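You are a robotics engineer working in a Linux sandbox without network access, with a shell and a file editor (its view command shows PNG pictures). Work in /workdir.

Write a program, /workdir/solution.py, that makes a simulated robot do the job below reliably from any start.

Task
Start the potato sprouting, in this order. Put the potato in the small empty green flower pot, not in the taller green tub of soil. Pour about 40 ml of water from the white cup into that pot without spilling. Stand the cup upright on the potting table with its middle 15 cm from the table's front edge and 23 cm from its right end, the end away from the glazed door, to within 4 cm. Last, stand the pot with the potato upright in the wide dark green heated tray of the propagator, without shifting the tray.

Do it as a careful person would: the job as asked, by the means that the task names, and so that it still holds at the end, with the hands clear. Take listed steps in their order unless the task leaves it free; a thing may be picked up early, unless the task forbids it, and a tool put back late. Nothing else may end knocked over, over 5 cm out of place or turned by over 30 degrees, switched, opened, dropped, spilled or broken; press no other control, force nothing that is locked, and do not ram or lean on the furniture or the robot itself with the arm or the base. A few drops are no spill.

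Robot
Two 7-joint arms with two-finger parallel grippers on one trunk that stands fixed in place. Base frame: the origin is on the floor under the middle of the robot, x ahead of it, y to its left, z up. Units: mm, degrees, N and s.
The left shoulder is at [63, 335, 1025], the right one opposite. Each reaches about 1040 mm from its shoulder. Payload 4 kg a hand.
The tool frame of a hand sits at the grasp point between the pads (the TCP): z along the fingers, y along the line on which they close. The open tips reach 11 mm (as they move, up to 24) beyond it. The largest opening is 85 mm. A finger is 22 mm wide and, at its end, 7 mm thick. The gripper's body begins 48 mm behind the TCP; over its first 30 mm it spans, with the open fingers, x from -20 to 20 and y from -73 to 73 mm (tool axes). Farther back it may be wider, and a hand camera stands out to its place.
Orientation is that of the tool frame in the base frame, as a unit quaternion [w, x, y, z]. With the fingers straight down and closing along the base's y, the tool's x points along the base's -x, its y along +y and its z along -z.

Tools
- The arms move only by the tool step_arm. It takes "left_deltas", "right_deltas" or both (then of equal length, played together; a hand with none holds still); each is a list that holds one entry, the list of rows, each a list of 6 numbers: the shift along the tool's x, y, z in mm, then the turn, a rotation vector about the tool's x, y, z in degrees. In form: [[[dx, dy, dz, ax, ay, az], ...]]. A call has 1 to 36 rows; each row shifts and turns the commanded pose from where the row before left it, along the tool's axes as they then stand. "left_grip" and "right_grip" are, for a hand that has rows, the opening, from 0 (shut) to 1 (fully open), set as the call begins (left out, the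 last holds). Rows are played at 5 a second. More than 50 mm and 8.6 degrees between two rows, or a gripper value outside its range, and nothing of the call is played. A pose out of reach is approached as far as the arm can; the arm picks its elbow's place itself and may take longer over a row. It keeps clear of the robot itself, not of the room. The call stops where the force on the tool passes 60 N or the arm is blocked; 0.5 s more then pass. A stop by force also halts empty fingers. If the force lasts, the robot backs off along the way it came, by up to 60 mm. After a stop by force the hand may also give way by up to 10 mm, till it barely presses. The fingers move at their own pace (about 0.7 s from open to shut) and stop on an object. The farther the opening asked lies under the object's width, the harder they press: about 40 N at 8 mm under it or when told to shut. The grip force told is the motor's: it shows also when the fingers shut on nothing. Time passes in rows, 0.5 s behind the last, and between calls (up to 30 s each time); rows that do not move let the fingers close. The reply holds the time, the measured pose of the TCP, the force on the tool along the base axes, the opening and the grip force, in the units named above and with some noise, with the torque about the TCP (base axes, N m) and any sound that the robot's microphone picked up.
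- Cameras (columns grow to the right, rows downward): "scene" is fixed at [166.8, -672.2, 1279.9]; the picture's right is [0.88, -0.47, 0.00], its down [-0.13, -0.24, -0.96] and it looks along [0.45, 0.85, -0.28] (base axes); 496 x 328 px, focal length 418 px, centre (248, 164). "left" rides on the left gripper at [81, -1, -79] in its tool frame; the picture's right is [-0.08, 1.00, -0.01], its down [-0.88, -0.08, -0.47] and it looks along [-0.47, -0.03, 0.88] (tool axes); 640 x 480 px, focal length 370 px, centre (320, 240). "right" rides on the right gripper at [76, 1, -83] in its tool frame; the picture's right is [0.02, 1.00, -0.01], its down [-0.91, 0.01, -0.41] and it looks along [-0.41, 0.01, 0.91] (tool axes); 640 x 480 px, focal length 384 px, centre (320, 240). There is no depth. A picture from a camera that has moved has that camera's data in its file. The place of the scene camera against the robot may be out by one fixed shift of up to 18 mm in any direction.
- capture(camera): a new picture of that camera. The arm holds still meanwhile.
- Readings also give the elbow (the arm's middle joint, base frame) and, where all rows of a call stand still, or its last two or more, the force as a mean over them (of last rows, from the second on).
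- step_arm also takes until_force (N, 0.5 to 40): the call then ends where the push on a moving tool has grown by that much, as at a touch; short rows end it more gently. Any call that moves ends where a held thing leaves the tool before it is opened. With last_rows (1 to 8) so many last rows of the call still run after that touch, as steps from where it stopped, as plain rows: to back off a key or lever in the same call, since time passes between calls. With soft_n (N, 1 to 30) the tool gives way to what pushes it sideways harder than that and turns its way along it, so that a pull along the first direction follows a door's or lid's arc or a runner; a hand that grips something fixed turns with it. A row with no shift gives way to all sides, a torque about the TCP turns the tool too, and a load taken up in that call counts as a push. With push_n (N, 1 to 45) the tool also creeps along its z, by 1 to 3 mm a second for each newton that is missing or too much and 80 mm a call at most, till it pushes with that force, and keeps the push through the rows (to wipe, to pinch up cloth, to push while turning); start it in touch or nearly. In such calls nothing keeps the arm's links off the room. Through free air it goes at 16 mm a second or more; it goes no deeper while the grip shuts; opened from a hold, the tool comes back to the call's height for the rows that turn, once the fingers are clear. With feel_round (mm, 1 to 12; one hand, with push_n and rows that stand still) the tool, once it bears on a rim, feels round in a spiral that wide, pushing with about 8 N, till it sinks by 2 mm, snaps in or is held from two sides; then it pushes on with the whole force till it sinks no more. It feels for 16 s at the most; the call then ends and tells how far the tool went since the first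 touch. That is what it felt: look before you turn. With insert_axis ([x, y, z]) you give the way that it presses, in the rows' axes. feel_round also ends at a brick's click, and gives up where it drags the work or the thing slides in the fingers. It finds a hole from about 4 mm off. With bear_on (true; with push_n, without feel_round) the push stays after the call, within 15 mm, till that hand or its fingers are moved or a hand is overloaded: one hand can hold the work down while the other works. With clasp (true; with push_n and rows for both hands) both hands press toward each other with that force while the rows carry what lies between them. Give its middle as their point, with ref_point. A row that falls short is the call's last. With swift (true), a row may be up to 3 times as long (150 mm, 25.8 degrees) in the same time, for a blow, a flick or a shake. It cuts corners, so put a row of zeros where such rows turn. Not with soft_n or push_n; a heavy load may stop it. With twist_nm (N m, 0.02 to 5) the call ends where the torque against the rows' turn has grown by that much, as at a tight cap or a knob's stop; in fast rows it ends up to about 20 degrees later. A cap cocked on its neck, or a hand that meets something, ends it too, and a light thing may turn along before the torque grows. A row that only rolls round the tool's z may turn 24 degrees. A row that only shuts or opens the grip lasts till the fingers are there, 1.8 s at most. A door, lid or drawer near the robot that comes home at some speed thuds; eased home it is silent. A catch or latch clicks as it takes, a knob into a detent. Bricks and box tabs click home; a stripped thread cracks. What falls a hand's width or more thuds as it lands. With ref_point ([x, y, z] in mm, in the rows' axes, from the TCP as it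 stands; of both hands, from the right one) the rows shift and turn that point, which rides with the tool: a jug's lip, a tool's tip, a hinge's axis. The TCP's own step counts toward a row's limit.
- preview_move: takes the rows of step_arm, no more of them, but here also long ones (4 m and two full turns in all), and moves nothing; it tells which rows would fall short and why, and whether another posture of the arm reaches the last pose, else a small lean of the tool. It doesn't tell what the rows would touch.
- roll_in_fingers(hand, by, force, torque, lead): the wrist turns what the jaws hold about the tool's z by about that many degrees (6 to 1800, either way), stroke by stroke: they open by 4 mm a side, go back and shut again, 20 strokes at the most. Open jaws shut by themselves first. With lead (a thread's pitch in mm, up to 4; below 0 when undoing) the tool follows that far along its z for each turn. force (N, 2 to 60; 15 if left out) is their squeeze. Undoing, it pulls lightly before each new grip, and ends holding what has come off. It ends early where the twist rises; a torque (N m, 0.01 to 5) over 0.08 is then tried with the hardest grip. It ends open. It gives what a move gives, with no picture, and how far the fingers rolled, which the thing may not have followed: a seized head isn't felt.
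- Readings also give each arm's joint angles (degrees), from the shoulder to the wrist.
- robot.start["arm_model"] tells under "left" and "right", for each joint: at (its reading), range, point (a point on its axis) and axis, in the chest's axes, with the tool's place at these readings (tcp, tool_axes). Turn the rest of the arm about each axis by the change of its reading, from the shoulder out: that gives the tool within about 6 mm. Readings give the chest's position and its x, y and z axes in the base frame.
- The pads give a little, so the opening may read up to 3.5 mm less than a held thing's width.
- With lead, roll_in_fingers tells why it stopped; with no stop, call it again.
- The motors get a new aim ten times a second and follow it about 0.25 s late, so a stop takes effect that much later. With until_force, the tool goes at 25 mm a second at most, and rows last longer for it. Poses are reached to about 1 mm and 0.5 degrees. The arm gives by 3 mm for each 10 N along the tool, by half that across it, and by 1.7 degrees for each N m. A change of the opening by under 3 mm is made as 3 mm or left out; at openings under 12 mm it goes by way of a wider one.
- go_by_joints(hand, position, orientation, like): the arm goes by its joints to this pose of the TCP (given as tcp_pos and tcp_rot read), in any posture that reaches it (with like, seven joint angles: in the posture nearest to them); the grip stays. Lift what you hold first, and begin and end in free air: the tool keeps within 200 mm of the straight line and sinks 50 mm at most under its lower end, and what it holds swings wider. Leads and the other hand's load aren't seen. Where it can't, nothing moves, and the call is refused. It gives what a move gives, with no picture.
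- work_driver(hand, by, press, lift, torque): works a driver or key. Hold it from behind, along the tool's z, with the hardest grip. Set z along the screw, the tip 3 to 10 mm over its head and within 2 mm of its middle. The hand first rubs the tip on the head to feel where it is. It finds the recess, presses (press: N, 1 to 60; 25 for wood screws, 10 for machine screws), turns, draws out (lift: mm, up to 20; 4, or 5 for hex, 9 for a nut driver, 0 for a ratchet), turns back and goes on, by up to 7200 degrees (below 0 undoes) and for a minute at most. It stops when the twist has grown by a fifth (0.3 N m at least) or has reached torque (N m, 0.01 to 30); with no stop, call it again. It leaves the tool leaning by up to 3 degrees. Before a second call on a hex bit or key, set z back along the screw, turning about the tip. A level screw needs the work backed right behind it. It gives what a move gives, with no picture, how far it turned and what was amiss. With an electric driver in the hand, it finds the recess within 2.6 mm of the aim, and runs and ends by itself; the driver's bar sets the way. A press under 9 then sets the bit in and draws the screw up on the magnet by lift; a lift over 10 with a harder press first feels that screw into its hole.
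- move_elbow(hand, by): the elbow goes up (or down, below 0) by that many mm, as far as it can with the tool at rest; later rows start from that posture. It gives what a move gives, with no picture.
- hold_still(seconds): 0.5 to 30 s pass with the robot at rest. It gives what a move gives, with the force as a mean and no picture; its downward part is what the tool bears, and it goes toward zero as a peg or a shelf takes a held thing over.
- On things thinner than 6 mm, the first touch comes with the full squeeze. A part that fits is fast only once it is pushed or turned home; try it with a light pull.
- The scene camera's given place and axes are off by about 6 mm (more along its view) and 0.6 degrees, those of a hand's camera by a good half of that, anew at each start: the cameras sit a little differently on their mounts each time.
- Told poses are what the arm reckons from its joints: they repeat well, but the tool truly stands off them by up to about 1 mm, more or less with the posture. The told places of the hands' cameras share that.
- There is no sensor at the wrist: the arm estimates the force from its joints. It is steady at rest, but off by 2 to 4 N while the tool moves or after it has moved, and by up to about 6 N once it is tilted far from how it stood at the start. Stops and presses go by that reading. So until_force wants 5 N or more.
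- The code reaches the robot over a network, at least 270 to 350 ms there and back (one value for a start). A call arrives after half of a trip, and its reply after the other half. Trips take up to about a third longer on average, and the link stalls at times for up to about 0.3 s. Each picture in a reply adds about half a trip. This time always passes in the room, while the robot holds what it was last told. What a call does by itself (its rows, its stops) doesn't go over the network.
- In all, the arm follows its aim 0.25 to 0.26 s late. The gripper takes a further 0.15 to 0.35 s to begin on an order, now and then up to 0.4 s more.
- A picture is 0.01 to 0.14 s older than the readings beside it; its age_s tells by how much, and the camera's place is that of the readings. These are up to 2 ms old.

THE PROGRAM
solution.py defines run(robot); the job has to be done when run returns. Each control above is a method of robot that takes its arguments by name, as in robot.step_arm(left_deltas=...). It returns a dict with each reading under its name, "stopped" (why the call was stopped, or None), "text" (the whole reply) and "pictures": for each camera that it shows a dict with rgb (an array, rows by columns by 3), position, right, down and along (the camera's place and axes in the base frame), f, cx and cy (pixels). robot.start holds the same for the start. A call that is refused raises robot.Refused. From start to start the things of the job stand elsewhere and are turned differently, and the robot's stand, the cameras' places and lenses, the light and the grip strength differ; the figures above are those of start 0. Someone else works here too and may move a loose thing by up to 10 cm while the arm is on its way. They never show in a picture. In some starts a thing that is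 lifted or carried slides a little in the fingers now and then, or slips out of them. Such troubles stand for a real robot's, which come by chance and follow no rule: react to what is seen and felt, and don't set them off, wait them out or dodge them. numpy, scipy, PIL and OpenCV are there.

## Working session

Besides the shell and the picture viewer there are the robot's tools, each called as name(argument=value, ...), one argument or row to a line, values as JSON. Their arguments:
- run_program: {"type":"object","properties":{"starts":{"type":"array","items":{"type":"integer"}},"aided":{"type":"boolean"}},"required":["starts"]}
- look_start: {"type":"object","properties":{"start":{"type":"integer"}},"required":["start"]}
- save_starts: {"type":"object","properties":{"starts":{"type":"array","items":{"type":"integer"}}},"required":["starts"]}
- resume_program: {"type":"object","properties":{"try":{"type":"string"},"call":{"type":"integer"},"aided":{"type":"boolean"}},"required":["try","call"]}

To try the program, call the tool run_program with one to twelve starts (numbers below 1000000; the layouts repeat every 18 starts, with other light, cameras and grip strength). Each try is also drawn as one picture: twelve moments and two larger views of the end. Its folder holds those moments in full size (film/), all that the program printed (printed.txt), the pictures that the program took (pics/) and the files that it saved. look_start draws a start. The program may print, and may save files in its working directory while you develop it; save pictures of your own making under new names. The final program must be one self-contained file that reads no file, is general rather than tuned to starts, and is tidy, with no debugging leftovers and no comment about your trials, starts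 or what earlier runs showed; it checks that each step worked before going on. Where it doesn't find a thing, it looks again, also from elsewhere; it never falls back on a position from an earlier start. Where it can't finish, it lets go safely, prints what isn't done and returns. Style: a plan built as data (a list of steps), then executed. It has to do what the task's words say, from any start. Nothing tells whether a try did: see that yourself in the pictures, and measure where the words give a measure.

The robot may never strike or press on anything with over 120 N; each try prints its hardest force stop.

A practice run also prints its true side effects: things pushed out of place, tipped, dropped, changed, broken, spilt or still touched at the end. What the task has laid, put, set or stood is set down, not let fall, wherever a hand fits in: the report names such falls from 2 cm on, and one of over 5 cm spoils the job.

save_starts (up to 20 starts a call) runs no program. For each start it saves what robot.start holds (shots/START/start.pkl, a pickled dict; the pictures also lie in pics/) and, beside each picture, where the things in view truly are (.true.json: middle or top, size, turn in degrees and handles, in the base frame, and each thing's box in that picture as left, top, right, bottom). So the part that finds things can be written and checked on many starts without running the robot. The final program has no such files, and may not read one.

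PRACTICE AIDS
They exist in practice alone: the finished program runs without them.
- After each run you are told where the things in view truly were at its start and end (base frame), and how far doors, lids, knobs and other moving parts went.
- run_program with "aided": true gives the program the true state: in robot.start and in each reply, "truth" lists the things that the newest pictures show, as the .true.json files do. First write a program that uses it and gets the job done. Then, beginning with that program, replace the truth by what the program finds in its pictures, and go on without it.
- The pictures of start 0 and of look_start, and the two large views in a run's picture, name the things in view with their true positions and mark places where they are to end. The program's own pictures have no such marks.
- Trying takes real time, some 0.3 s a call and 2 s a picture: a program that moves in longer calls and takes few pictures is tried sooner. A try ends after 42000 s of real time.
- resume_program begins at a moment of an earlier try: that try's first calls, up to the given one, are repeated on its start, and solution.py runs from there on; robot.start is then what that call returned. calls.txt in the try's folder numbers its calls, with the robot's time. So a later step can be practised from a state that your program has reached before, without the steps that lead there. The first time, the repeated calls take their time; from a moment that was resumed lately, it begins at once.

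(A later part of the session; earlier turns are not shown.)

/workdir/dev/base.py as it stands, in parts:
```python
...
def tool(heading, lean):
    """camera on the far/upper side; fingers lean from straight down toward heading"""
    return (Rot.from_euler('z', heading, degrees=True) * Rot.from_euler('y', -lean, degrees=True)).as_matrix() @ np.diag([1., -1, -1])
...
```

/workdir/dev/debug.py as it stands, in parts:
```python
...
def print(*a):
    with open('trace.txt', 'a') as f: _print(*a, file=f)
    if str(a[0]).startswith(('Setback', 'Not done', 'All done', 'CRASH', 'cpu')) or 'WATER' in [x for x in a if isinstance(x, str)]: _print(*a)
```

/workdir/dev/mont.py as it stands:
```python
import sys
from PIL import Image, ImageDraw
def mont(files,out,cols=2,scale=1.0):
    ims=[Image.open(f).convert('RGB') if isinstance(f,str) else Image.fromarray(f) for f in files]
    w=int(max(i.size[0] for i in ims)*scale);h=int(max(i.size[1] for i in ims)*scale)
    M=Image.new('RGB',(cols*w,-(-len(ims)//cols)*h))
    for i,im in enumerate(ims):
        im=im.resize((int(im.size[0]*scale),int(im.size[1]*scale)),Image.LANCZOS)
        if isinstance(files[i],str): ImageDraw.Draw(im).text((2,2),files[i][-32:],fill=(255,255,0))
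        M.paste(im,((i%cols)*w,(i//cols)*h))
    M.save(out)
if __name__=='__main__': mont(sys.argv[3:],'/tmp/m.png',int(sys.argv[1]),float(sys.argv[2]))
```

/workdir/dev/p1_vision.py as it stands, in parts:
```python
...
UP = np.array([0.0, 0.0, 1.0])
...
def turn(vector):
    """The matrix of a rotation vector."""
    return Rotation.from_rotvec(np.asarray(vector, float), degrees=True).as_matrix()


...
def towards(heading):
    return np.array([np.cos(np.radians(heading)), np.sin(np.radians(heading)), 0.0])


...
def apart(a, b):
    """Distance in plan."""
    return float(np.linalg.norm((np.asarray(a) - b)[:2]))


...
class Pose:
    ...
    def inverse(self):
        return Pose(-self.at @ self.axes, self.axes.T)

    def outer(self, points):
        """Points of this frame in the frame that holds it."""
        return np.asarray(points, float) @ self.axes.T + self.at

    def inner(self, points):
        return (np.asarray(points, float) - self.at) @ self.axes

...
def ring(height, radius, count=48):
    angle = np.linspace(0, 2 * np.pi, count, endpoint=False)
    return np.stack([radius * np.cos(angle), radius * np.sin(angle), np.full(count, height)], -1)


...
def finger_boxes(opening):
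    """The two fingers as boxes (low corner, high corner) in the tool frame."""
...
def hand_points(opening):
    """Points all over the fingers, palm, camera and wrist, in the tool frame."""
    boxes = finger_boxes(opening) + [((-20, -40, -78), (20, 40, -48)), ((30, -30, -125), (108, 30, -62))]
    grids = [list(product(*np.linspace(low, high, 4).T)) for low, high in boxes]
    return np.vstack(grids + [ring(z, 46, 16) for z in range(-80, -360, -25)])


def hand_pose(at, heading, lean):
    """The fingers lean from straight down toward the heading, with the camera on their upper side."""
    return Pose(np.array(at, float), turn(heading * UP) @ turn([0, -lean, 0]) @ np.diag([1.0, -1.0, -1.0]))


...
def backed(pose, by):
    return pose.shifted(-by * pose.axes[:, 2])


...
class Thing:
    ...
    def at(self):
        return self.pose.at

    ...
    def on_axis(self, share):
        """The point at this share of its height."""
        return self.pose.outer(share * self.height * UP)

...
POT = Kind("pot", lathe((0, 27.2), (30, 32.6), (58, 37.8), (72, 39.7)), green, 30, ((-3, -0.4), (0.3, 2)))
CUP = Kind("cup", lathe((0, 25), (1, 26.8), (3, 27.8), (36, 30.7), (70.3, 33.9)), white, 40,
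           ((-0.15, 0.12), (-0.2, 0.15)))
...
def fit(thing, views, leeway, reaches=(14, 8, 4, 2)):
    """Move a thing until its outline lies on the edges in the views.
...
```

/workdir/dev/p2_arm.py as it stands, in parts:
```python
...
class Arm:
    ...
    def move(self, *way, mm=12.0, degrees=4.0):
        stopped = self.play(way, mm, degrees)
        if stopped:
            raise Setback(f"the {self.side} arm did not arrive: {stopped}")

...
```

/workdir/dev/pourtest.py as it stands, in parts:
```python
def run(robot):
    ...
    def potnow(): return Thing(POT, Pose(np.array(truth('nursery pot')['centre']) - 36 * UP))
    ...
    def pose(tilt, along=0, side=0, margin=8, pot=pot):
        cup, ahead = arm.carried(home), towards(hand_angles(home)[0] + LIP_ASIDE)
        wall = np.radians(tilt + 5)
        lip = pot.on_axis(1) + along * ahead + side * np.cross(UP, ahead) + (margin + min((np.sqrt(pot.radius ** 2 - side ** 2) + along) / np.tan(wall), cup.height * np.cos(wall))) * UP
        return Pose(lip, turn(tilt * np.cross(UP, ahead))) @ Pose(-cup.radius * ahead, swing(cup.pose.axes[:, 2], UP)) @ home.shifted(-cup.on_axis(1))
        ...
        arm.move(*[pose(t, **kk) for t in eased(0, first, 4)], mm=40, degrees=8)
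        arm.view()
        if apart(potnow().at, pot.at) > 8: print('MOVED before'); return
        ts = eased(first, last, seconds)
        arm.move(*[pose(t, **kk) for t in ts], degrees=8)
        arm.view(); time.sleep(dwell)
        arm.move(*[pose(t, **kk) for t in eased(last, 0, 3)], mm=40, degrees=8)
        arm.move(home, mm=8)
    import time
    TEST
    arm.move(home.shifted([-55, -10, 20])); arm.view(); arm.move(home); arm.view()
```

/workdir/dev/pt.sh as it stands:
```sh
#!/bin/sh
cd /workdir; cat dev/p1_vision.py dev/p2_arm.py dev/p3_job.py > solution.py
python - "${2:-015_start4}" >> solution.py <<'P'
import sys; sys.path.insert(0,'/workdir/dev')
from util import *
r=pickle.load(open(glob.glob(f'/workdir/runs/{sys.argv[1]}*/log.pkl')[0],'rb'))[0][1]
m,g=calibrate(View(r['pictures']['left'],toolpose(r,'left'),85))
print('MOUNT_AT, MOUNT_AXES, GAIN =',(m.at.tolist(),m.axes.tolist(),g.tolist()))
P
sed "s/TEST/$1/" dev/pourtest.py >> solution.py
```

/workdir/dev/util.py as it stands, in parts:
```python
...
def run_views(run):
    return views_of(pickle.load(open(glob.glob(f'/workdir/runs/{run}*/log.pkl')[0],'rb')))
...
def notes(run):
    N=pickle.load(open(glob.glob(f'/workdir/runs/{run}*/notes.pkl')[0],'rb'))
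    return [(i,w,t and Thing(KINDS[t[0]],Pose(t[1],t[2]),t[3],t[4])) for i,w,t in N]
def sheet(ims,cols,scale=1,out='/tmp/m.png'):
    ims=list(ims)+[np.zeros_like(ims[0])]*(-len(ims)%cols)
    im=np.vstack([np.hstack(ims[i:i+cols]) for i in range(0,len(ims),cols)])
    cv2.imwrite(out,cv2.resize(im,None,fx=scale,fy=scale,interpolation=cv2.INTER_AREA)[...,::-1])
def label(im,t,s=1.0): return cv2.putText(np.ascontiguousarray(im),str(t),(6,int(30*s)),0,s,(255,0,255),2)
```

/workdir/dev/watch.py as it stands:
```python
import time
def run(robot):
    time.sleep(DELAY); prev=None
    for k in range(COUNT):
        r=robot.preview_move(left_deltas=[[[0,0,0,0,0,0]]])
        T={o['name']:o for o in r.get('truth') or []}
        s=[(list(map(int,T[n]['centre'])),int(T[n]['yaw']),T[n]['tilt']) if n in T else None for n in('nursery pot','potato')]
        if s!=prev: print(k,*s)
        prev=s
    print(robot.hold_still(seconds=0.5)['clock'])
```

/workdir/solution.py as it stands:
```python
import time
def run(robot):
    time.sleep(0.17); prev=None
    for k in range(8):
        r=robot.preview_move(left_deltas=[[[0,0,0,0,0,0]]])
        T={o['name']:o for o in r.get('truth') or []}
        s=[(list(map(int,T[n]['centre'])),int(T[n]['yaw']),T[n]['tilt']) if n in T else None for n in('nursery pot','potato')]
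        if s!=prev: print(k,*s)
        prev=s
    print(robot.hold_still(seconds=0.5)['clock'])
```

```bash
cd /workdir && sed -n 53,72p runs/023*/calls.txt | tr '\n' ';'; python - <<'E'
import sys,glob; sys.path.insert(0,'/workdir/dev')
from util import *
fs=sorted(glob.glob('runs/023*/pics/*.png'))[-7:-1]
sheet([label(cv2.imread(f)[...,::-1],57+3*i) for i,f in enumerate(fs)],3,0.75)
E
```

```text
53 93.0 s step_arm;54 94.5 s step_arm;55 95.0 s capture;56 96.8 s step_arm;57 97.2 s capture;58 98.8 s step_arm;59 99.2 s capture;60 101.0 s step_arm;61 101.3 s capture;62 103.1 s step_arm;63 103.5 s capture;64 105.1 s step_arm;65 105.5 s capture;66 107.2 s step_arm;67 107.5 s capture;68 109.2 s step_arm;69 109.7 s capture;70 113.8 s hold_still;71 117.5 s step_arm;72 119.4 s step_arm;
```

View /tmp/m.png

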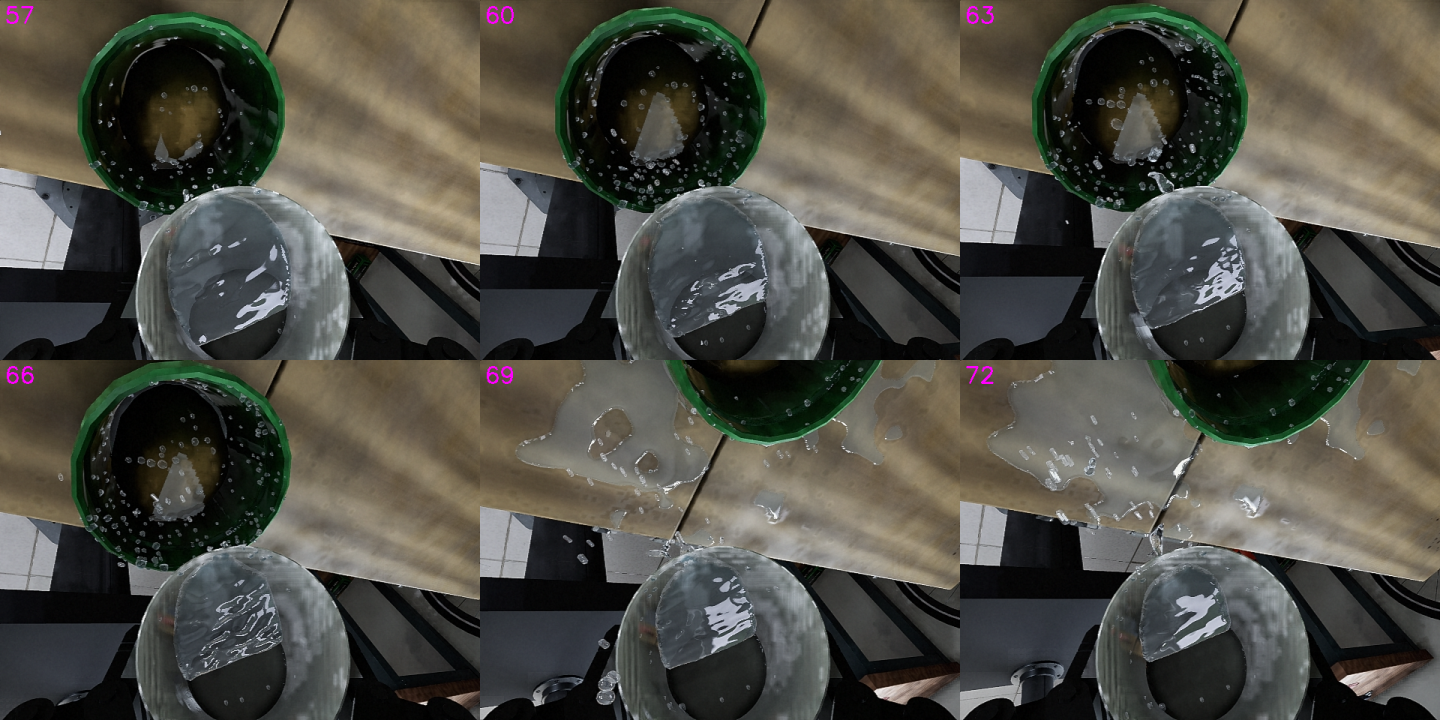

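```bash
cd /workdir && python - <<'E'
import pickle
L=pickle.load(open('/workdir/runs/015_start4/log.pkl','rb'))
rows=L[116][1]['args']['left_deltas']
s=open('dev/watch.py').read().replace('COUNT','8').replace("time.sleep(DELAY); prev=None",f"time.sleep(0.6); r=robot.step_arm(left_deltas={rows}); print(r['clock'],r['left_tcp_pos']); prev=None")
open('solution.py','w').write(s)
E
```

```text
(no output)
```

resume_program(
  try="015_start4",
  call=115,
  aided=true,
)

```text
start 4: the program ran to its end; ended at 164 s after 10 calls; force stops 0; side effects: spilled 5 ml or g; degreaser cup is still touched; something was spilt; picture: runs/031_start4/film.png
truly, at the start (base frame, mm): potato middle [514.0, 247.0, 928.0], turned -114.0 degrees; nursery pot middle [506.0, 30.0, 940.0], turned 141.0 degrees; degreaser cup middle [515.0, -138.0, 940.0], turned -93.0 degrees; potting table top top [521.0, -18.0, 904.0], turned -93.0 degrees; propagator tray top [761.0, -31.0, 908.0], turned -93.0 degrees; grow light switch middle [710.0, -159.0, 1247.0], turned to -14.0 degrees (shut -14.0, open 14.0); propagator heat dial middle [645.0, 75.0, 930.0], turned to 0.0 degrees (shut 0.0, open 180.0); clay pot middle [577.0, 353.0, 958.0], turned -125.0 degrees
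truly, at the end (base frame, mm): potato middle [507.0, 32.0, 936.0], turned -1.0 degrees; nursery pot middle [508.0, 31.0, 940.0], turned 143.0 degrees; degreaser cup middle [484.0, 10.0, 1020.0], turned -53.0 degrees; propagator tray top [761.0, -31.0, 908.0], turned -93.0 degrees; propagator heat dial middle [645.0, 75.0, 930.0], turned to 0.0 degrees (shut 0.0, open 180.0); heated propagator middle [771.0, -32.0, 1082.0], turned -93.0 degrees; grow light switch middle [710.0, -159.0, 1247.0], turned to -14.0 degrees (shut -14.0, open 14.0); clay pot middle [577.0, 353.0, 958.0], turned -125.0 degrees; garden rag middle [740.0, -406.0, 906.0], its own corners [[653.0, -360.0, 905.0], [653.0, -361.0, 907.0], [830.0, -374.0, 907.0], [831.0, -372.0, 905.0]], 57% lying open
truly, parts that move: grow light switch turns from -14 (shut) to 14 (open) degrees: -14 at the start, -14 to -14 on the way, -14 at the end; propagator heat dial turns from 0 (shut) to 180 (open) degrees: 0 at the start, 0 to 0 on the way, 0 at the end
159.7 [478.9, 6.0, 1030.2]
0 ([508, 31, 940], 143, 0) ([507, 32, 936], -1, 99)
164.3
```

```bash
cd /workdir && cat > dev/watch2.py <<'E'
def run(robot):
    prev=None
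    for k in range(COUNT):
        r=robot.hold_still(seconds=5)
        T={o['name']:o for o in r.get('truth') or []}
        s=[(list(map(int,T[n]['centre'])),int(T[n]['yaw']),T[n]['tilt']) if n in T else None for n in('nursery pot','potato')]
        if s!=prev: print(r['clock'],*s)
        prev=s
E
sed 's/COUNT/20/' dev/watch2.py > solution.py; sed -n 46,56p runs/009_start1/calls.txt | tr '\n' ';'; grep -a water runs/009_start1/*.txt | head -5
```

```text
46 83.7 s capture;47 84.3 s preview_move;48 84.7 s preview_move;49 85.1 s preview_move;50 90.9 s step_arm;51 91.3 s capture;52 91.8 s capture;53 98.1 s step_arm;54 105.1 s step_arm;55 109.0 s hold_still;56 115.2 s step_arm;runs/009_start1/printed.txt:Setback: too little water left the cup.
runs/009_start1/trace.txt:Setback: too little water left the cup.
```

resume_program(
  try="031_start4",
  call=116,
  aided=true,
)

```text
start 4: the program ran to its end; ended at 278 s after 20 calls; force stops 0; side effects: spilled 5 ml or g; degreaser cup is still touched; something was spilt; picture: runs/032_start4/film.png
truly, at the start (base frame, mm): potato middle [514.0, 247.0, 928.0], turned -114.0 degrees; nursery pot middle [506.0, 30.0, 940.0], turned 141.0 degrees; degreaser cup middle [515.0, -138.0, 940.0], turned -93.0 degrees; potting table top top [521.0, -18.0, 904.0], turned -93.0 degrees; propagator tray top [761.0, -31.0, 908.0], turned -93.0 degrees; grow light switch middle [710.0, -159.0, 1247.0], turned to -14.0 degrees (shut -14.0, open 14.0); propagator heat dial middle [645.0, 75.0, 930.0], turned to 0.0 degrees (shut 0.0, open 180.0); clay pot middle [577.0, 353.0, 958.0], turned -125.0 degrees
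truly, at the end (base frame, mm): potato middle [507.0, 32.0, 936.0], turned -1.0 degrees; nursery pot middle [508.0, 31.0, 940.0], turned 143.0 degrees; degreaser cup middle [484.0, 10.0, 1020.0], turned -53.0 degrees; propagator tray top [761.0, -31.0, 908.0], turned -93.0 degrees; propagator heat dial middle [645.0, 75.0, 930.0], turned to 0.0 degrees (shut 0.0, open 180.0); heated propagator middle [771.0, -32.0, 1082.0], turned -93.0 degrees; grow light switch middle [710.0, -159.0, 1247.0], turned to -14.0 degrees (shut -14.0, open 14.0); clay pot middle [577.0, 353.0, 958.0], turned -125.0 degrees; garden rag middle [740.0, -406.0, 906.0], its own corners [[653.0, -360.0, 905.0], [653.0, -361.0, 907.0], [830.0, -374.0, 907.0], [831.0, -372.0, 905.0]], 57% lying open
truly, parts that move: grow light switch turns from -14 (shut) to 14 (open) degrees: -14 at the start, -14 to -14 on the way, -14 at the end; propagator heat dial turns from 0 (shut) to 180 (open) degrees: 0 at the start, 0 to 0 on the way, 0 at the end
165.6 ([508, 31, 940], 143, 0) ([507, 32, 936], -1, 99)
```

```bash
cd /workdir && ls -ld --time-style=+%H:%M runs/0[123]*/film.png | awk '{print $6,$7}' | sed 's/runs.//;s/.film.png//' | tr '\n' ';'; echo; python - <<'E'
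import sys,glob; sys.path.insert(0,'/workdir/dev')
from util import *
for run,a,b in (('015_start4',51,140),('015_start7',59,106)):
    V=run_views(run); i,w,c=next(n for n in notes(run) if n[1]=='water'); inh=next(v for v in V if v.i==i).tool.inverse()@c.pose
    out=[]
    for v in V:
        if a<=v.i<=b:
            f=fit(replace(c,pose=v.tool@inh),[v],[12,12,12,0,0,0,0])
            d=v.camera.inner(f.on_axis(1))-v.camera.inner(replace(c,pose=v.tool@inh).on_axis(1))
            out.append('%d:%.1f,%.1f,%.1f/%.2f'%(v.i,*d,f.match))
    print(run,' '.join(out))
V=run_views('015_start4')
sheet([label(np.clip(v.rgb,0,255).astype('uint8')[220:,140:520],v.i) for v in V if v.i in(64,66,68,75,111,113,115,119)],4,1)
E
```

```text
00:00 010_start1;00:00 010_start2;00:00 010_start3;00:00 011_start2;00:00 012_start2;00:00 013_start2;00:00 014_start2;00:00 015_start4;00:00 015_start5;00:00 015_start6;00:00 015_start7;00:00 016_start4;00:00 017_start4;00:00 018_start4;00:00 019_start4;00:00 020_start4;00:00 021_start4;00:00 022_start4;00:00 023_start4;00:00 024_start4;00:00 025_start4;00:00 026_start4;00:00 027_start4;00:00 028_start4;00:00 029_start4;00:00 030_start4;00:00 031_start4;00:00 032_start4;
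015_start4 51:0.1,0.3,-0.4/0.92 52:0.1,0.4,-0.1/0.92 54:-0.2,0.0,0.4/0.97 56:-0.5,0.3,0.6/0.94 58:-0.4,0.4,0.5/0.94 60:-0.9,-0.0,0.7/0.92 62:-0.0,0.6,0.6/0.92 64:-0.6,-0.1,-0.0/0.86 66:-0.9,0.2,1.4/0.83 68:-0.6,0.1,0.9/0.89 72:-0.4,-0.1,-0.5/0.94 73:-0.4,-0.1,-0.4/0.94 75:-0.3,0.1,0.5/0.97 77:-0.6,0.1,0.7/0.92 79:-0.5,-0.0,0.3/0.94 81:-0.3,0.1,-0.1/0.94 83:-0.7,-0.0,0.0/0.92 85:-0.5,0.3,0.3/0.89 87:-0.6,0.2,0.7/0.92 89:-0.3,0.3,0.7/0.92 91:-0.4,0.0,0.9/0.89 93:-0.3,0.5,1.0/0.92 95:-0.9,0.2,1.4/0.89 97:-0.9,0.4,1.7/0.89 99:-0.4,-0.3,0.1/0.89 101:-0.5,0.0,0.5/0.92 103:-0.6,-0.0,0.0/0.92 105:-0.7,-0.4,-0.7/0.89 107:-0.2,0.4,-0.4/0.92 109:-0.5,0.4,-0.8/0.89 111:-0.5,0.3,-1.0/0.92 113:-0.5,0.2,-1.0/0.86 115:-0.7,0.1,-0.9/0.89 119:-0.4,-0.7,0.8/0.94 122:0.4,0.1,-0.9/0.94 123:0.4,0.1,-1.0/0.94 125:-0.4,-0.3,-1.8/0.78 127:-0.0,-0.2,-1.3/0.86 129:-0.0,-0.4,-0.9/0.89 131:0.0,-0.1,-1.4/0.78 133:-0.1,-0.4,-1.7/0.81 135:-0.1,0.2,-1.3/0.72 137:-0.4,-0.6,-1.9/0.75 139:-0.5,-0.5,-0.8/0.78
015_start7 59:-0.1,0.1,-0.3/0.96 60:-0.1,0.1,-0.1/0.96 62:-0.0,0.0,0.2/1.00 64:-0.2,0.2,-0.1/0.98 66:-0.1,0.2,0.0/0.98 68:-0.3,0.1,-0.3/0.96 70:-0.7,0.1,0.1/0.94 72:0.0,-0.0,-0.2/0.96 74:-0.3,-0.0,-0.1/0.94 76:0.3,0.3,0.2/1.00 78:-0.2,-0.2,-0.2/0.92 80:-0.3,0.0,0.2/0.92 82:-0.3,0.1,-0.0/0.92 84:0.2,-1.0,-0.2/0.92 86:-0.2,0.2,-0.0/0.94 88:-0.5,0.2,0.1/0.96 90:-0.0,0.1,0.2/0.90 92:-0.1,0.1,0.0/0.94 94:-0.3,0.1,-0.5/0.92 96:-0.5,0.1,-0.3/0.90 98:-0.6,0.1,-0.1/0.90 100:-0.1,-0.0,-0.2/0.96 102:0.3,-0.5,0.2/0.92 103:0.3,-0.4,0.1/0.92 104:0.3,-0.4,0.0/0.92 105:0.3,-0.4,0.0/0.92
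```

View /tmp/m.png

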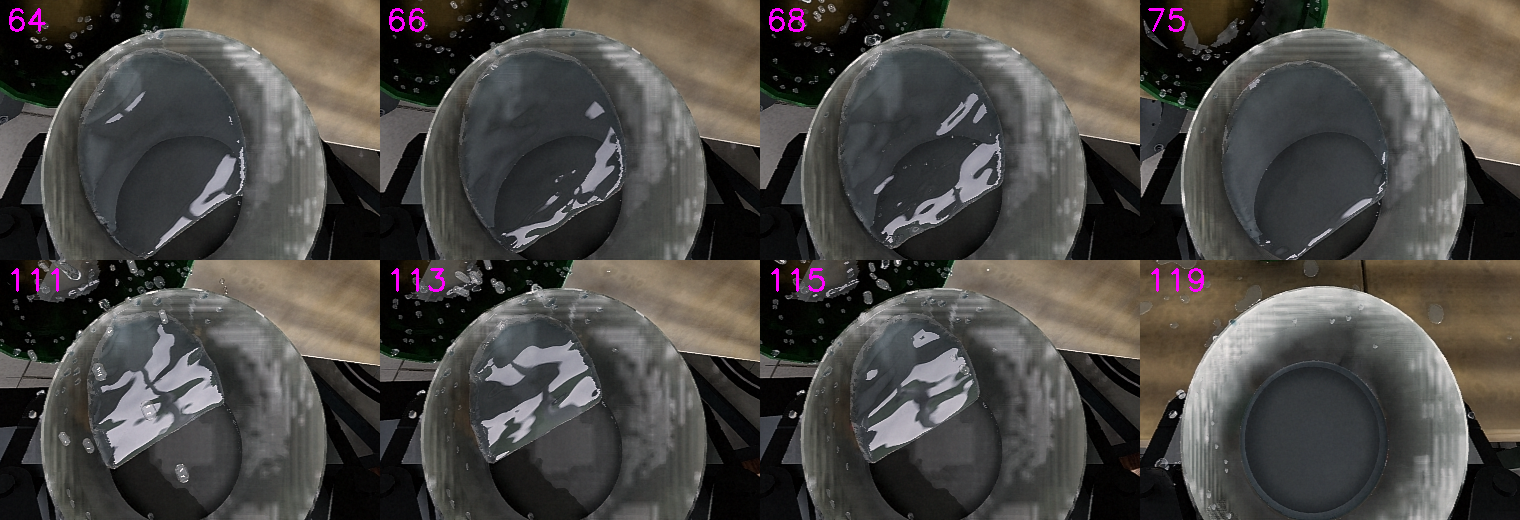

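```bash
cd /workdir && cat > /tmp/a.py <<'E'
import sys; sys.path.insert(0,'/workdir/dev')
from util import *
pot=Thing(POT,Pose(np.zeros(3))); cup0=Thing(CUP,Pose(np.zeros(3)))
def boxes(op): return finger_boxes(op) + [((-20, -40, -78), (20, 40, -48)), ((30, -30, -125), (108, 30, -62))]
def gap(pose,op,pts):
    p=pose.inner(pts)
    g=[np.linalg.norm(np.maximum(np.maximum(np.array(l)-p,p-np.array(h)),0),axis=1).min() for l,h in boxes(op)]
    g.append(np.hypot(np.maximum(np.hypot(p[:,0],p[:,1])-46,0),np.maximum(p[:,2]+80,0)).min())
    return min(g)
HP=hand_points(64)
print('rel heading of holder to pour direction:',list(range(-120,-29,15)))
for aside in (0,-20,20,35):
  for lean in (50,):
    home=backed(hand_pose(cup0.on_axis(.6),-aside,lean),4); pts=[]
    for tilt in (0,20,35,45,55,65,78):
        ahead=towards(0); wall=np.radians(tilt+5); along=-15
        lip=pot.on_axis(1)+along*ahead+(8+max(0,45-tilt)*.8+min((pot.radius+along)/np.tan(wall),cup0.height*np.cos(wall)))*UP
        T=Pose(lip,turn(tilt*np.cross(UP,ahead)))@Pose(-cup0.radius*ahead-cup0.on_axis(1))
        pts+=[Thing(CUP,T).points,(T@home).outer(HP)]
    pts=np.vstack(pts)
    for hl,share in ((42,.61),(55,.61),(65,.55),(75,.55)):
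        print('aside',aside,'holder lean',hl,[round(gap(backed(hand_pose(pot.on_axis(share),h,hl),9),74,pts)) for h in range(-120,-29,15)])
E
python /tmp/a.py; python - <<'E'
import json,glob,numpy as np
for s in range(18):
    T={}
    for f in glob.glob(f'/workdir/shots/{s}/pics/*.true.json'):
        j=json.load(open(f)); 
        for t in (j if isinstance(j,list) else j.get('things',[])): T[t['name']]=t
    print(s,[ (n[-6:],[int(x) for x in (T[n].get('centre') or T[n].get('top'))[:2]]) for n in('potato','nursery pot','degreaser cup','propagator tray','clay pot') if n in T])
E
```

```text
rel heading of holder to pour direction: [-120, -105, -90, -75, -60, -45, -30]
aside 0 holder lean 42 [0, 0, 0, 0, 0, 0, 0]
aside 0 holder lean 55 [0, 0, 0, 0, 0, 0, 0]
aside 0 holder lean 65 [0, 0, 0, 0, 0, 0, 0]
aside 0 holder lean 75 [0, 0, 0, 0, 0, 0, 0]
aside -20 holder lean 42 [0, 0, 0, 0, 0, 0, 0]
aside -20 holder lean 55 [0, 0, 0, 0, 0, 0, 0]
aside -20 holder lean 65 [0, 0, 0, 0, 0, 0, 0]
aside -20 holder lean 75 [0, 1, 0, 0, 0, 0, 0]
aside 20 holder lean 42 [0, 0, 0, 0, 0, 0, 0]
aside 20 holder lean 55 [0, 0, 0, 0, 0, 0, 0]
aside 20 holder lean 65 [0, 0, 0, 0, 0, 0, 0]
aside 20 holder lean 75 [0, 0, 0, 0, 0, 0, 0]
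aside 35 holder lean 42 [0, 0, 0, 0, 0, 0, 0]
aside 35 holder lean 55 [0, 0, 0, 0, 0, 0, 0]
aside 35 holder lean 65 [0, 0, 0, 0, 0, 0, 0]
aside 35 holder lean 75 [0, 0, 0, 0, 0, 0, 0]
0 [('potato', [539, 281]), ('ry pot', [499, 46]), ('er cup', [511, -105]), ('r tray', [752, 35]), ('ay pot', [539, 417])]
1 [('potato', [514, 216]), ('ry pot', [460, 93]), ('er cup', [505, -65]), ('r tray', [713, 68]), ('ay pot', [489, 442])]
2 [('potato', [487, 165]), ('ry pot', [477, 78]), ('er cup', [499, -80]), ('r tray', [718, 54]), ('ay pot', [508, 436])]
3 [('potato', [594, 256]), ('ry pot', [528, 70]), ('er cup', [523, -89]), ('r tray', [767, 32]), ('ay pot', [569, 412])]
4 [('potato', [514, 247]), ('ry pot', [506, 30]), ('er cup', [515, -138]), ('r tray', [761, -31]), ('ay pot', [577, 353])]
5 [('potato', [432, 265]), ('ry pot', [497, 87]), ('er cup', [494, -44]), ('r tray', [729, 85]), ('ay pot', [514, 446])]
6 [('potato', [462, 211]), ('ry pot', [495, 40]), ('er cup', [475, -100]), ('r tray', [733, -5]), ('ay pot', [538, 395])]
7 [('potato', [443, 206]), ('ry pot', [449, 77]), ('er cup', [425, -69]), ('r tray', [686, 29]), ('ay pot', [494, 421])]
8 [('potato', [375, 259]), ('ry pot', [419, 107]), ('er cup', [461, -68]), ('r tray', [671, 78]), ('ay pot', [450, 438])]
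9 [('potato', [489, 250]), ('ry pot', [512, 35]), ('er cup', [496, -144]), ('r tray', [737, -34]), ('ay pot', [573, 375])]
10 [('potato', [517, 204]), ('ry pot', [480, 94]), ('er cup', [519, -45]), ('r tray', [722, 81]), ('ay pot', [491, 435])]
11 [('potato', [417, 239]), ('ry pot', [480, 70]), ('er cup', [496, -104]), ('r tray', [710, 26]), ('ay pot', [508, 422])]
12 [('potato', [514, 138]), ('ry pot', [452, 57]), ('er cup', [441, -94]), ('r tray', [687, -2]), ('ay pot', [520, 409])]
13 [('potato', [553, 304]), ('ry pot', [521, 78]), ('er cup', [523, -78]), ('r tray', [763, 42]), ('ay pot', [561, 429])]
14 [('potato', [452, 319]), ('ry pot', [510, 91]), ('er cup', [519, -58]), ('r tray', [751, 77]), ('ay pot', [508, 442])]
15 [('potato', [510, 255]), ('ry pot', [463, 93]), ('er cup', [496, -62]), ('r tray', [720, 58]), ('ay pot', [513, 428])]
16 [('potato', [541, 257]), ('ry pot', [482, 25]), ('er cup', [469, -114]), ('r tray', [716, -9]), ('ay pot', [530, 397])]
17 [('potato', [502, 297]), ('ry pot', [494, 63]), ('er cup', [526, -88]), ('r tray', [732, 55]), ('ay pot', [519, 428])]
```

```bash
cd /workdir && cat > /tmp/a.py <<'E'
import sys; sys.path.insert(0,'/workdir/dev')
from util import *
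pot=Thing(POT,Pose(np.zeros(3))); cup0=Thing(CUP,Pose(np.zeros(3)))
def boxes(op): return finger_boxes(op) + [((-20, -40, -78), (20, 40, -48)), ((30, -30, -125), (108, 30, -62))]
def gap(pose,op,pts):
    p=pose.inner(pts)
    g=[np.linalg.norm(np.maximum(np.maximum(np.array(l)-p,p-np.array(h)),0),axis=1).min() for l,h in boxes(op)]
    g.append(np.hypot(np.maximum(np.hypot(p[:,0],p[:,1])-46,0),np.maximum(p[:,2]+80,0)).min())
    return min(g)
HP=hand_points(64); RIM=ring(72,39.7,120); H=list(range(-135,-44,15))
print('rel heading of holder to pour direction:',H)
for aside,share in product((-40,-60,-80),(.6,.42)):
    home=backed(hand_pose(cup0.on_axis(share),-aside,50),4); pts=[]; hs=[]
    for tilt in (0,20,35,45,55,65,78):
        ahead=towards(0); along=-15
        for h in range(8,120):
            T=Pose(pot.on_axis(1)+along*ahead+h*UP,turn(tilt*np.cross(UP,ahead)))@Pose(-cup0.radius*ahead-cup0.on_axis(1))
            if min(Thing(CUP,T).gap(RIM),gap(T@home,64,RIM))>7+max(0,45-tilt)*.4: break
        hs.append(h); pts+=[Thing(CUP,T).points,(T@home).outer(HP)]
    pts=np.vstack(pts); print('aside',aside,'share',share,'lip heights',hs,'lowest',round(pts[:,2].min()))
    for hl,sh in ((42,.61),(55,.61),(65,.61),(75,.61),(82,.7)):
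        print('    holder lean',hl,[round(gap(backed(hand_pose(pot.on_axis(sh),h,hl),9),74,pts)) for h in H])
E
python /tmp/a.py
```

```text
rel heading of holder to pour direction: [-135, -120, -105, -90, -75, -60, -45]
aside -40 share 0.6 lip heights [96, 80, 47, 32, 28, 23, 14] lowest 60
    holder lean 42 [0, 0, 0, 0, 0, 0, 0]
    holder lean 55 [0, 0, 0, 0, 0, 0, 0]
    holder lean 65 [0, 0, 0, 0, 0, 0, 0]
    holder lean 75 [0, 1, 10, 2, 0, 0, 0]
    holder lean 82 [0, 4, 16, 11, 0, 0, 0]
aside -40 share 0.42 lip heights [96, 80, 49, 38, 23, 17, 11] lowest 61
    holder lean 42 [0, 0, 0, 0, 0, 0, 0]
    holder lean 55 [0, 0, 0, 0, 0, 0, 0]
    holder lean 65 [0, 0, 0, 0, 0, 0, 0]
    holder lean 75 [0, 0, 4, 9, 0, 0, 0]
    holder lean 82 [0, 3, 12, 12, 0, 0, 0]
aside -60 share 0.6 lip heights [96, 80, 50, 38, 33, 28, 22] lowest 66
    holder lean 42 [0, 0, 0, 0, 0, 0, 0]
    holder lean 55 [0, 0, 0, 0, 0, 0, 0]
    holder lean 65 [0, 0, 3, 0, 0, 0, 0]
    holder lean 75 [0, 4, 17, 11, 0, 0, 0]
    holder lean 82 [0, 13, 17, 12, 0, 0, 0]
aside -60 share 0.42 lip heights [96, 80, 57, 44, 37, 24, 21] lowest 70
    holder lean 42 [0, 0, 0, 0, 0, 0, 0]
    holder lean 55 [0, 0, 0, 0, 0, 0, 0]
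    holder lean 65 [0, 0, 0, 0, 0, 0, 0]
    holder lean 75 [0, 0, 10, 11, 1, 0, 0]
    holder lean 82 [0, 4, 13, 11, 2, 0, 0]
aside -80 share 0.6 lip heights [96, 80, 52, 42, 37, 34, 33] lowest 70
    holder lean 42 [0, 0, 0, 0, 0, 0, 0]
    holder lean 55 [0, 0, 0, 0, 0, 0, 0]
    holder lean 65 [0, 1, 3, 0, 0, 0, 0]
    holder lean 75 [3, 16, 20, 11, 1, 0, 0]
    holder lean 82 [3, 19, 19, 13, 1, 0, 0]
aside -80 share 0.42 lip heights [96, 80, 61, 49, 41, 38, 35] lowest 75
    holder lean 42 [0, 0, 0, 0, 0, 0, 0]
    holder lean 55 [0, 0, 0, 0, 0, 0, 0]
    holder lean 65 [0, 0, 3, 0, 0, 0, 0]
    holder lean 75 [0, 7, 19, 11, 1, 0, 0]
    holder lean 82 [0, 14, 19, 16, 6, 1, 0]
```

```bash
cd /workdir && python - <<'E'
s=open('dev/pourtest.py').read()
s=s.replace("""    import time
""","""    def dry(n, **k):
        p0 = potnow().at
        for j in range(n):
            arm.move(*[pose(t, **k) for t in np.linspace(0, 30, 5)], mm=10, degrees=3)
            for t in range(32, 45, 2):
                arm.move(pose(t - 1, **k), pose(t, **k)); time.sleep(0.5)
            arm.move(*[pose(t, **k) for t in np.linspace(44, 0, 8)[1:]], home, mm=10, degrees=3)
            if apart(potnow().at, p0) > 0.5: print('moved', j, potnow().at); p0 = potnow().at
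    import time
""")
open('dev/pourtest.py','w').write(s)
E
dev/pt.sh "dry(10,margin=12)"
```

```text
(no output)
```

resume_program(
  try="015_start4",
  call=52,
  aided=true,
)

```text
start 4: the program ran to its end; ended at 333 s after 94 calls; force stops 0; side effects: degreaser cup is still touched; picture: runs/033_start4/film.png
truly, at the start (base frame, mm): potato middle [514.0, 247.0, 928.0], turned -114.0 degrees; nursery pot middle [506.0, 30.0, 940.0], turned 141.0 degrees; degreaser cup middle [515.0, -138.0, 940.0], turned -93.0 degrees; potting table top top [521.0, -18.0, 904.0], turned -93.0 degrees; propagator tray top [761.0, -31.0, 908.0], turned -93.0 degrees; grow light switch middle [710.0, -159.0, 1247.0], turned to -14.0 degrees (shut -14.0, open 14.0); propagator heat dial middle [645.0, 75.0, 930.0], turned to 0.0 degrees (shut 0.0, open 180.0); clay pot middle [577.0, 353.0, 958.0], turned -125.0 degrees
truly, at the end (base frame, mm): potato middle [507.0, 32.0, 936.0], turned -1.0 degrees; nursery pot middle [508.0, 31.0, 940.0], turned 143.0 degrees; degreaser cup middle [419.0, 3.0, 1021.0], turned -54.0 degrees; propagator tray top [761.0, -31.0, 908.0], turned -93.0 degrees; propagator heat dial middle [645.0, 75.0, 930.0], turned to 0.0 degrees (shut 0.0, open 180.0); grow light switch middle [710.0, -159.0, 1247.0], turned to -14.0 degrees (shut -14.0, open 14.0); clay pot middle [577.0, 353.0, 958.0], turned -125.0 degrees; heated propagator middle [771.0, -32.0, 1082.0], turned -93.0 degrees; garden rag middle [740.0, -406.0, 906.0], its own corners [[653.0, -360.0, 905.0], [653.0, -361.0, 907.0], [830.0, -374.0, 907.0], [831.0, -372.0, 905.0]], 57% lying open
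truly, parts that move: grow light switch turns from -14 (shut) to 14 (open) degrees: -14 at the start, -14 to -14 on the way, -14 at the end; propagator heat dial turns from 0 (shut) to 180 (open) degrees: 0 at the start, 0 to 0 on the way, 0 at the end
```

```bash
cd /workdir && cat > /tmp/a.py <<'E'
import sys; sys.path.insert(0,'/workdir/dev')
from util import *
pot=Thing(POT,Pose(np.zeros(3))); cup0=Thing(CUP,Pose(np.zeros(3)))
def boxes(op): return finger_boxes(op) + [((-20, -40, -78), (20, 40, -48)), ((30, -30, -125), (108, 30, -62))]
def gap(pose,op,pts,who=False):
    p=pose.inner(pts)
    g=[np.linalg.norm(np.maximum(np.maximum(np.array(l)-p,p-np.array(h)),0),axis=1) for l,h in boxes(op)]
    g.append(np.hypot(np.maximum(np.hypot(p[:,0],p[:,1])-46,0),np.maximum(p[:,2]+80,0))); g=np.array(g)
    if who:
        b,i=np.unravel_index(g.argmin(),g.shape); n=len(HP)+len(CUP.points); j=i%n-len(CUP.points)
        return '%d(b%d t%d %s)'%(g.min(),b,i//n,'cup' if j<0 else 'b%d'%min(j//64,10))
    return g.min()
HP=hand_points(64); RIM=ring(72,39.7,120); H=list(range(90,121,10))
print('holder heading (pour direction 0):',H)
for aside in (35,45,55,65):
    home=backed(hand_pose(cup0.on_axis(.48),-aside,50),10); pts=[]; hs=[]
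    for tilt in (0,20,35,45,55,65,78):
        ahead=towards(0); along=-15
        for h in range(8,120):
            T=Pose(pot.on_axis(1)+along*ahead+h*UP,turn(tilt*np.cross(UP,ahead)))@Pose(-cup0.radius*ahead-cup0.on_axis(1))
            if min(Thing(CUP,T).gap(RIM),gap(T@home,64,RIM))>6.5+max(0,45-tilt)*.4: break
        hs.append(h); pts+=[Thing(CUP,T).points,(T@home).outer(HP)]
    pts=np.vstack(pts); print('aside',aside,'lip heights',hs,'wrist',backed(T@home,310).at.round())
    for hl,sh in ((75,.6),(80,.6),(85,.72)):
        low=backed(hand_pose(pot.on_axis(sh),0,hl),9).outer(HP)[:,2].min()
        print('    holder lean',hl,'low',round(low),*[gap(backed(hand_pose(pot.on_axis(sh),h,hl),9),74,pts,True) for h in H])
E
python /tmp/a.py
```

```text
holder heading (pour direction 0): [90, 100, 110, 120]
aside 35 lip heights [95, 79, 46, 30, 22, 16, 10] wrist [102. 141. 347.]
    holder lean 75 low 22 0(b9 t6 b3) 8(b9 t6 b3) 7(b9 t5 b9) 0(b9 t5 b9)
    holder lean 80 low 13 8(b9 t6 b3) 16(b9 t6 b3) 8(b9 t5 b9) 0(b9 t5 b9)
    holder lean 85 low 14 10(b5 t2 cup) 13(b5 t2 cup) 15(b9 t5 b9) 7(b9 t5 b9)
aside 45 lip heights [95, 79, 46, 33, 27, 16, 10] wrist [107. 173. 320.]
    holder lean 75 low 22 8(b9 t6 b3) 13(b9 t5 b9) 6(b9 t5 b9) 0(b9 t5 b9)
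    holder lean 80 low 13 12(b7 t2 cup) 18(b5 t2 cup) 9(b9 t5 b9) 5(b9 t5 b9)
    holder lean 85 low 14 10(b5 t2 cup) 13(b5 t2 cup) 15(b4 t5 cup) 9(b9 t5 b9)
aside 55 lip heights [95, 79, 47, 36, 31, 24, 12] wrist [114. 201. 290.]
    holder lean 75 low 22 9(b7 t2 cup) 18(b9 t0 cup) 14(b9 t5 b9) 7(b9 t6 b9)
    holder lean 80 low 13 12(b7 t2 cup) 19(b5 t2 cup) 20(b9 t5 b9) 11(b9 t6 b9)
    holder lean 85 low 14 10(b4 t6 b4) 13(b5 t2 cup) 16(b4 t2 cup) 12(b9 t6 b9)
aside 65 lip heights [95, 79, 51, 39, 33, 27, 22] wrist [122. 222. 264.]
    holder lean 75 low 22 11(b9 t0 cup) 18(b9 t0 cup) 16(b9 t5 b9) 9(b9 t5 b9)
    holder lean 80 low 13 15(b7 t2 cup) 22(b5 t2 cup) 22(b9 t6 b9) 13(b9 t6 b9)
    holder lean 85 low 14 13(b5 t2 cup) 16(b5 t2 cup) 18(b4 t2 cup) 14(b9 t6 b9)
```

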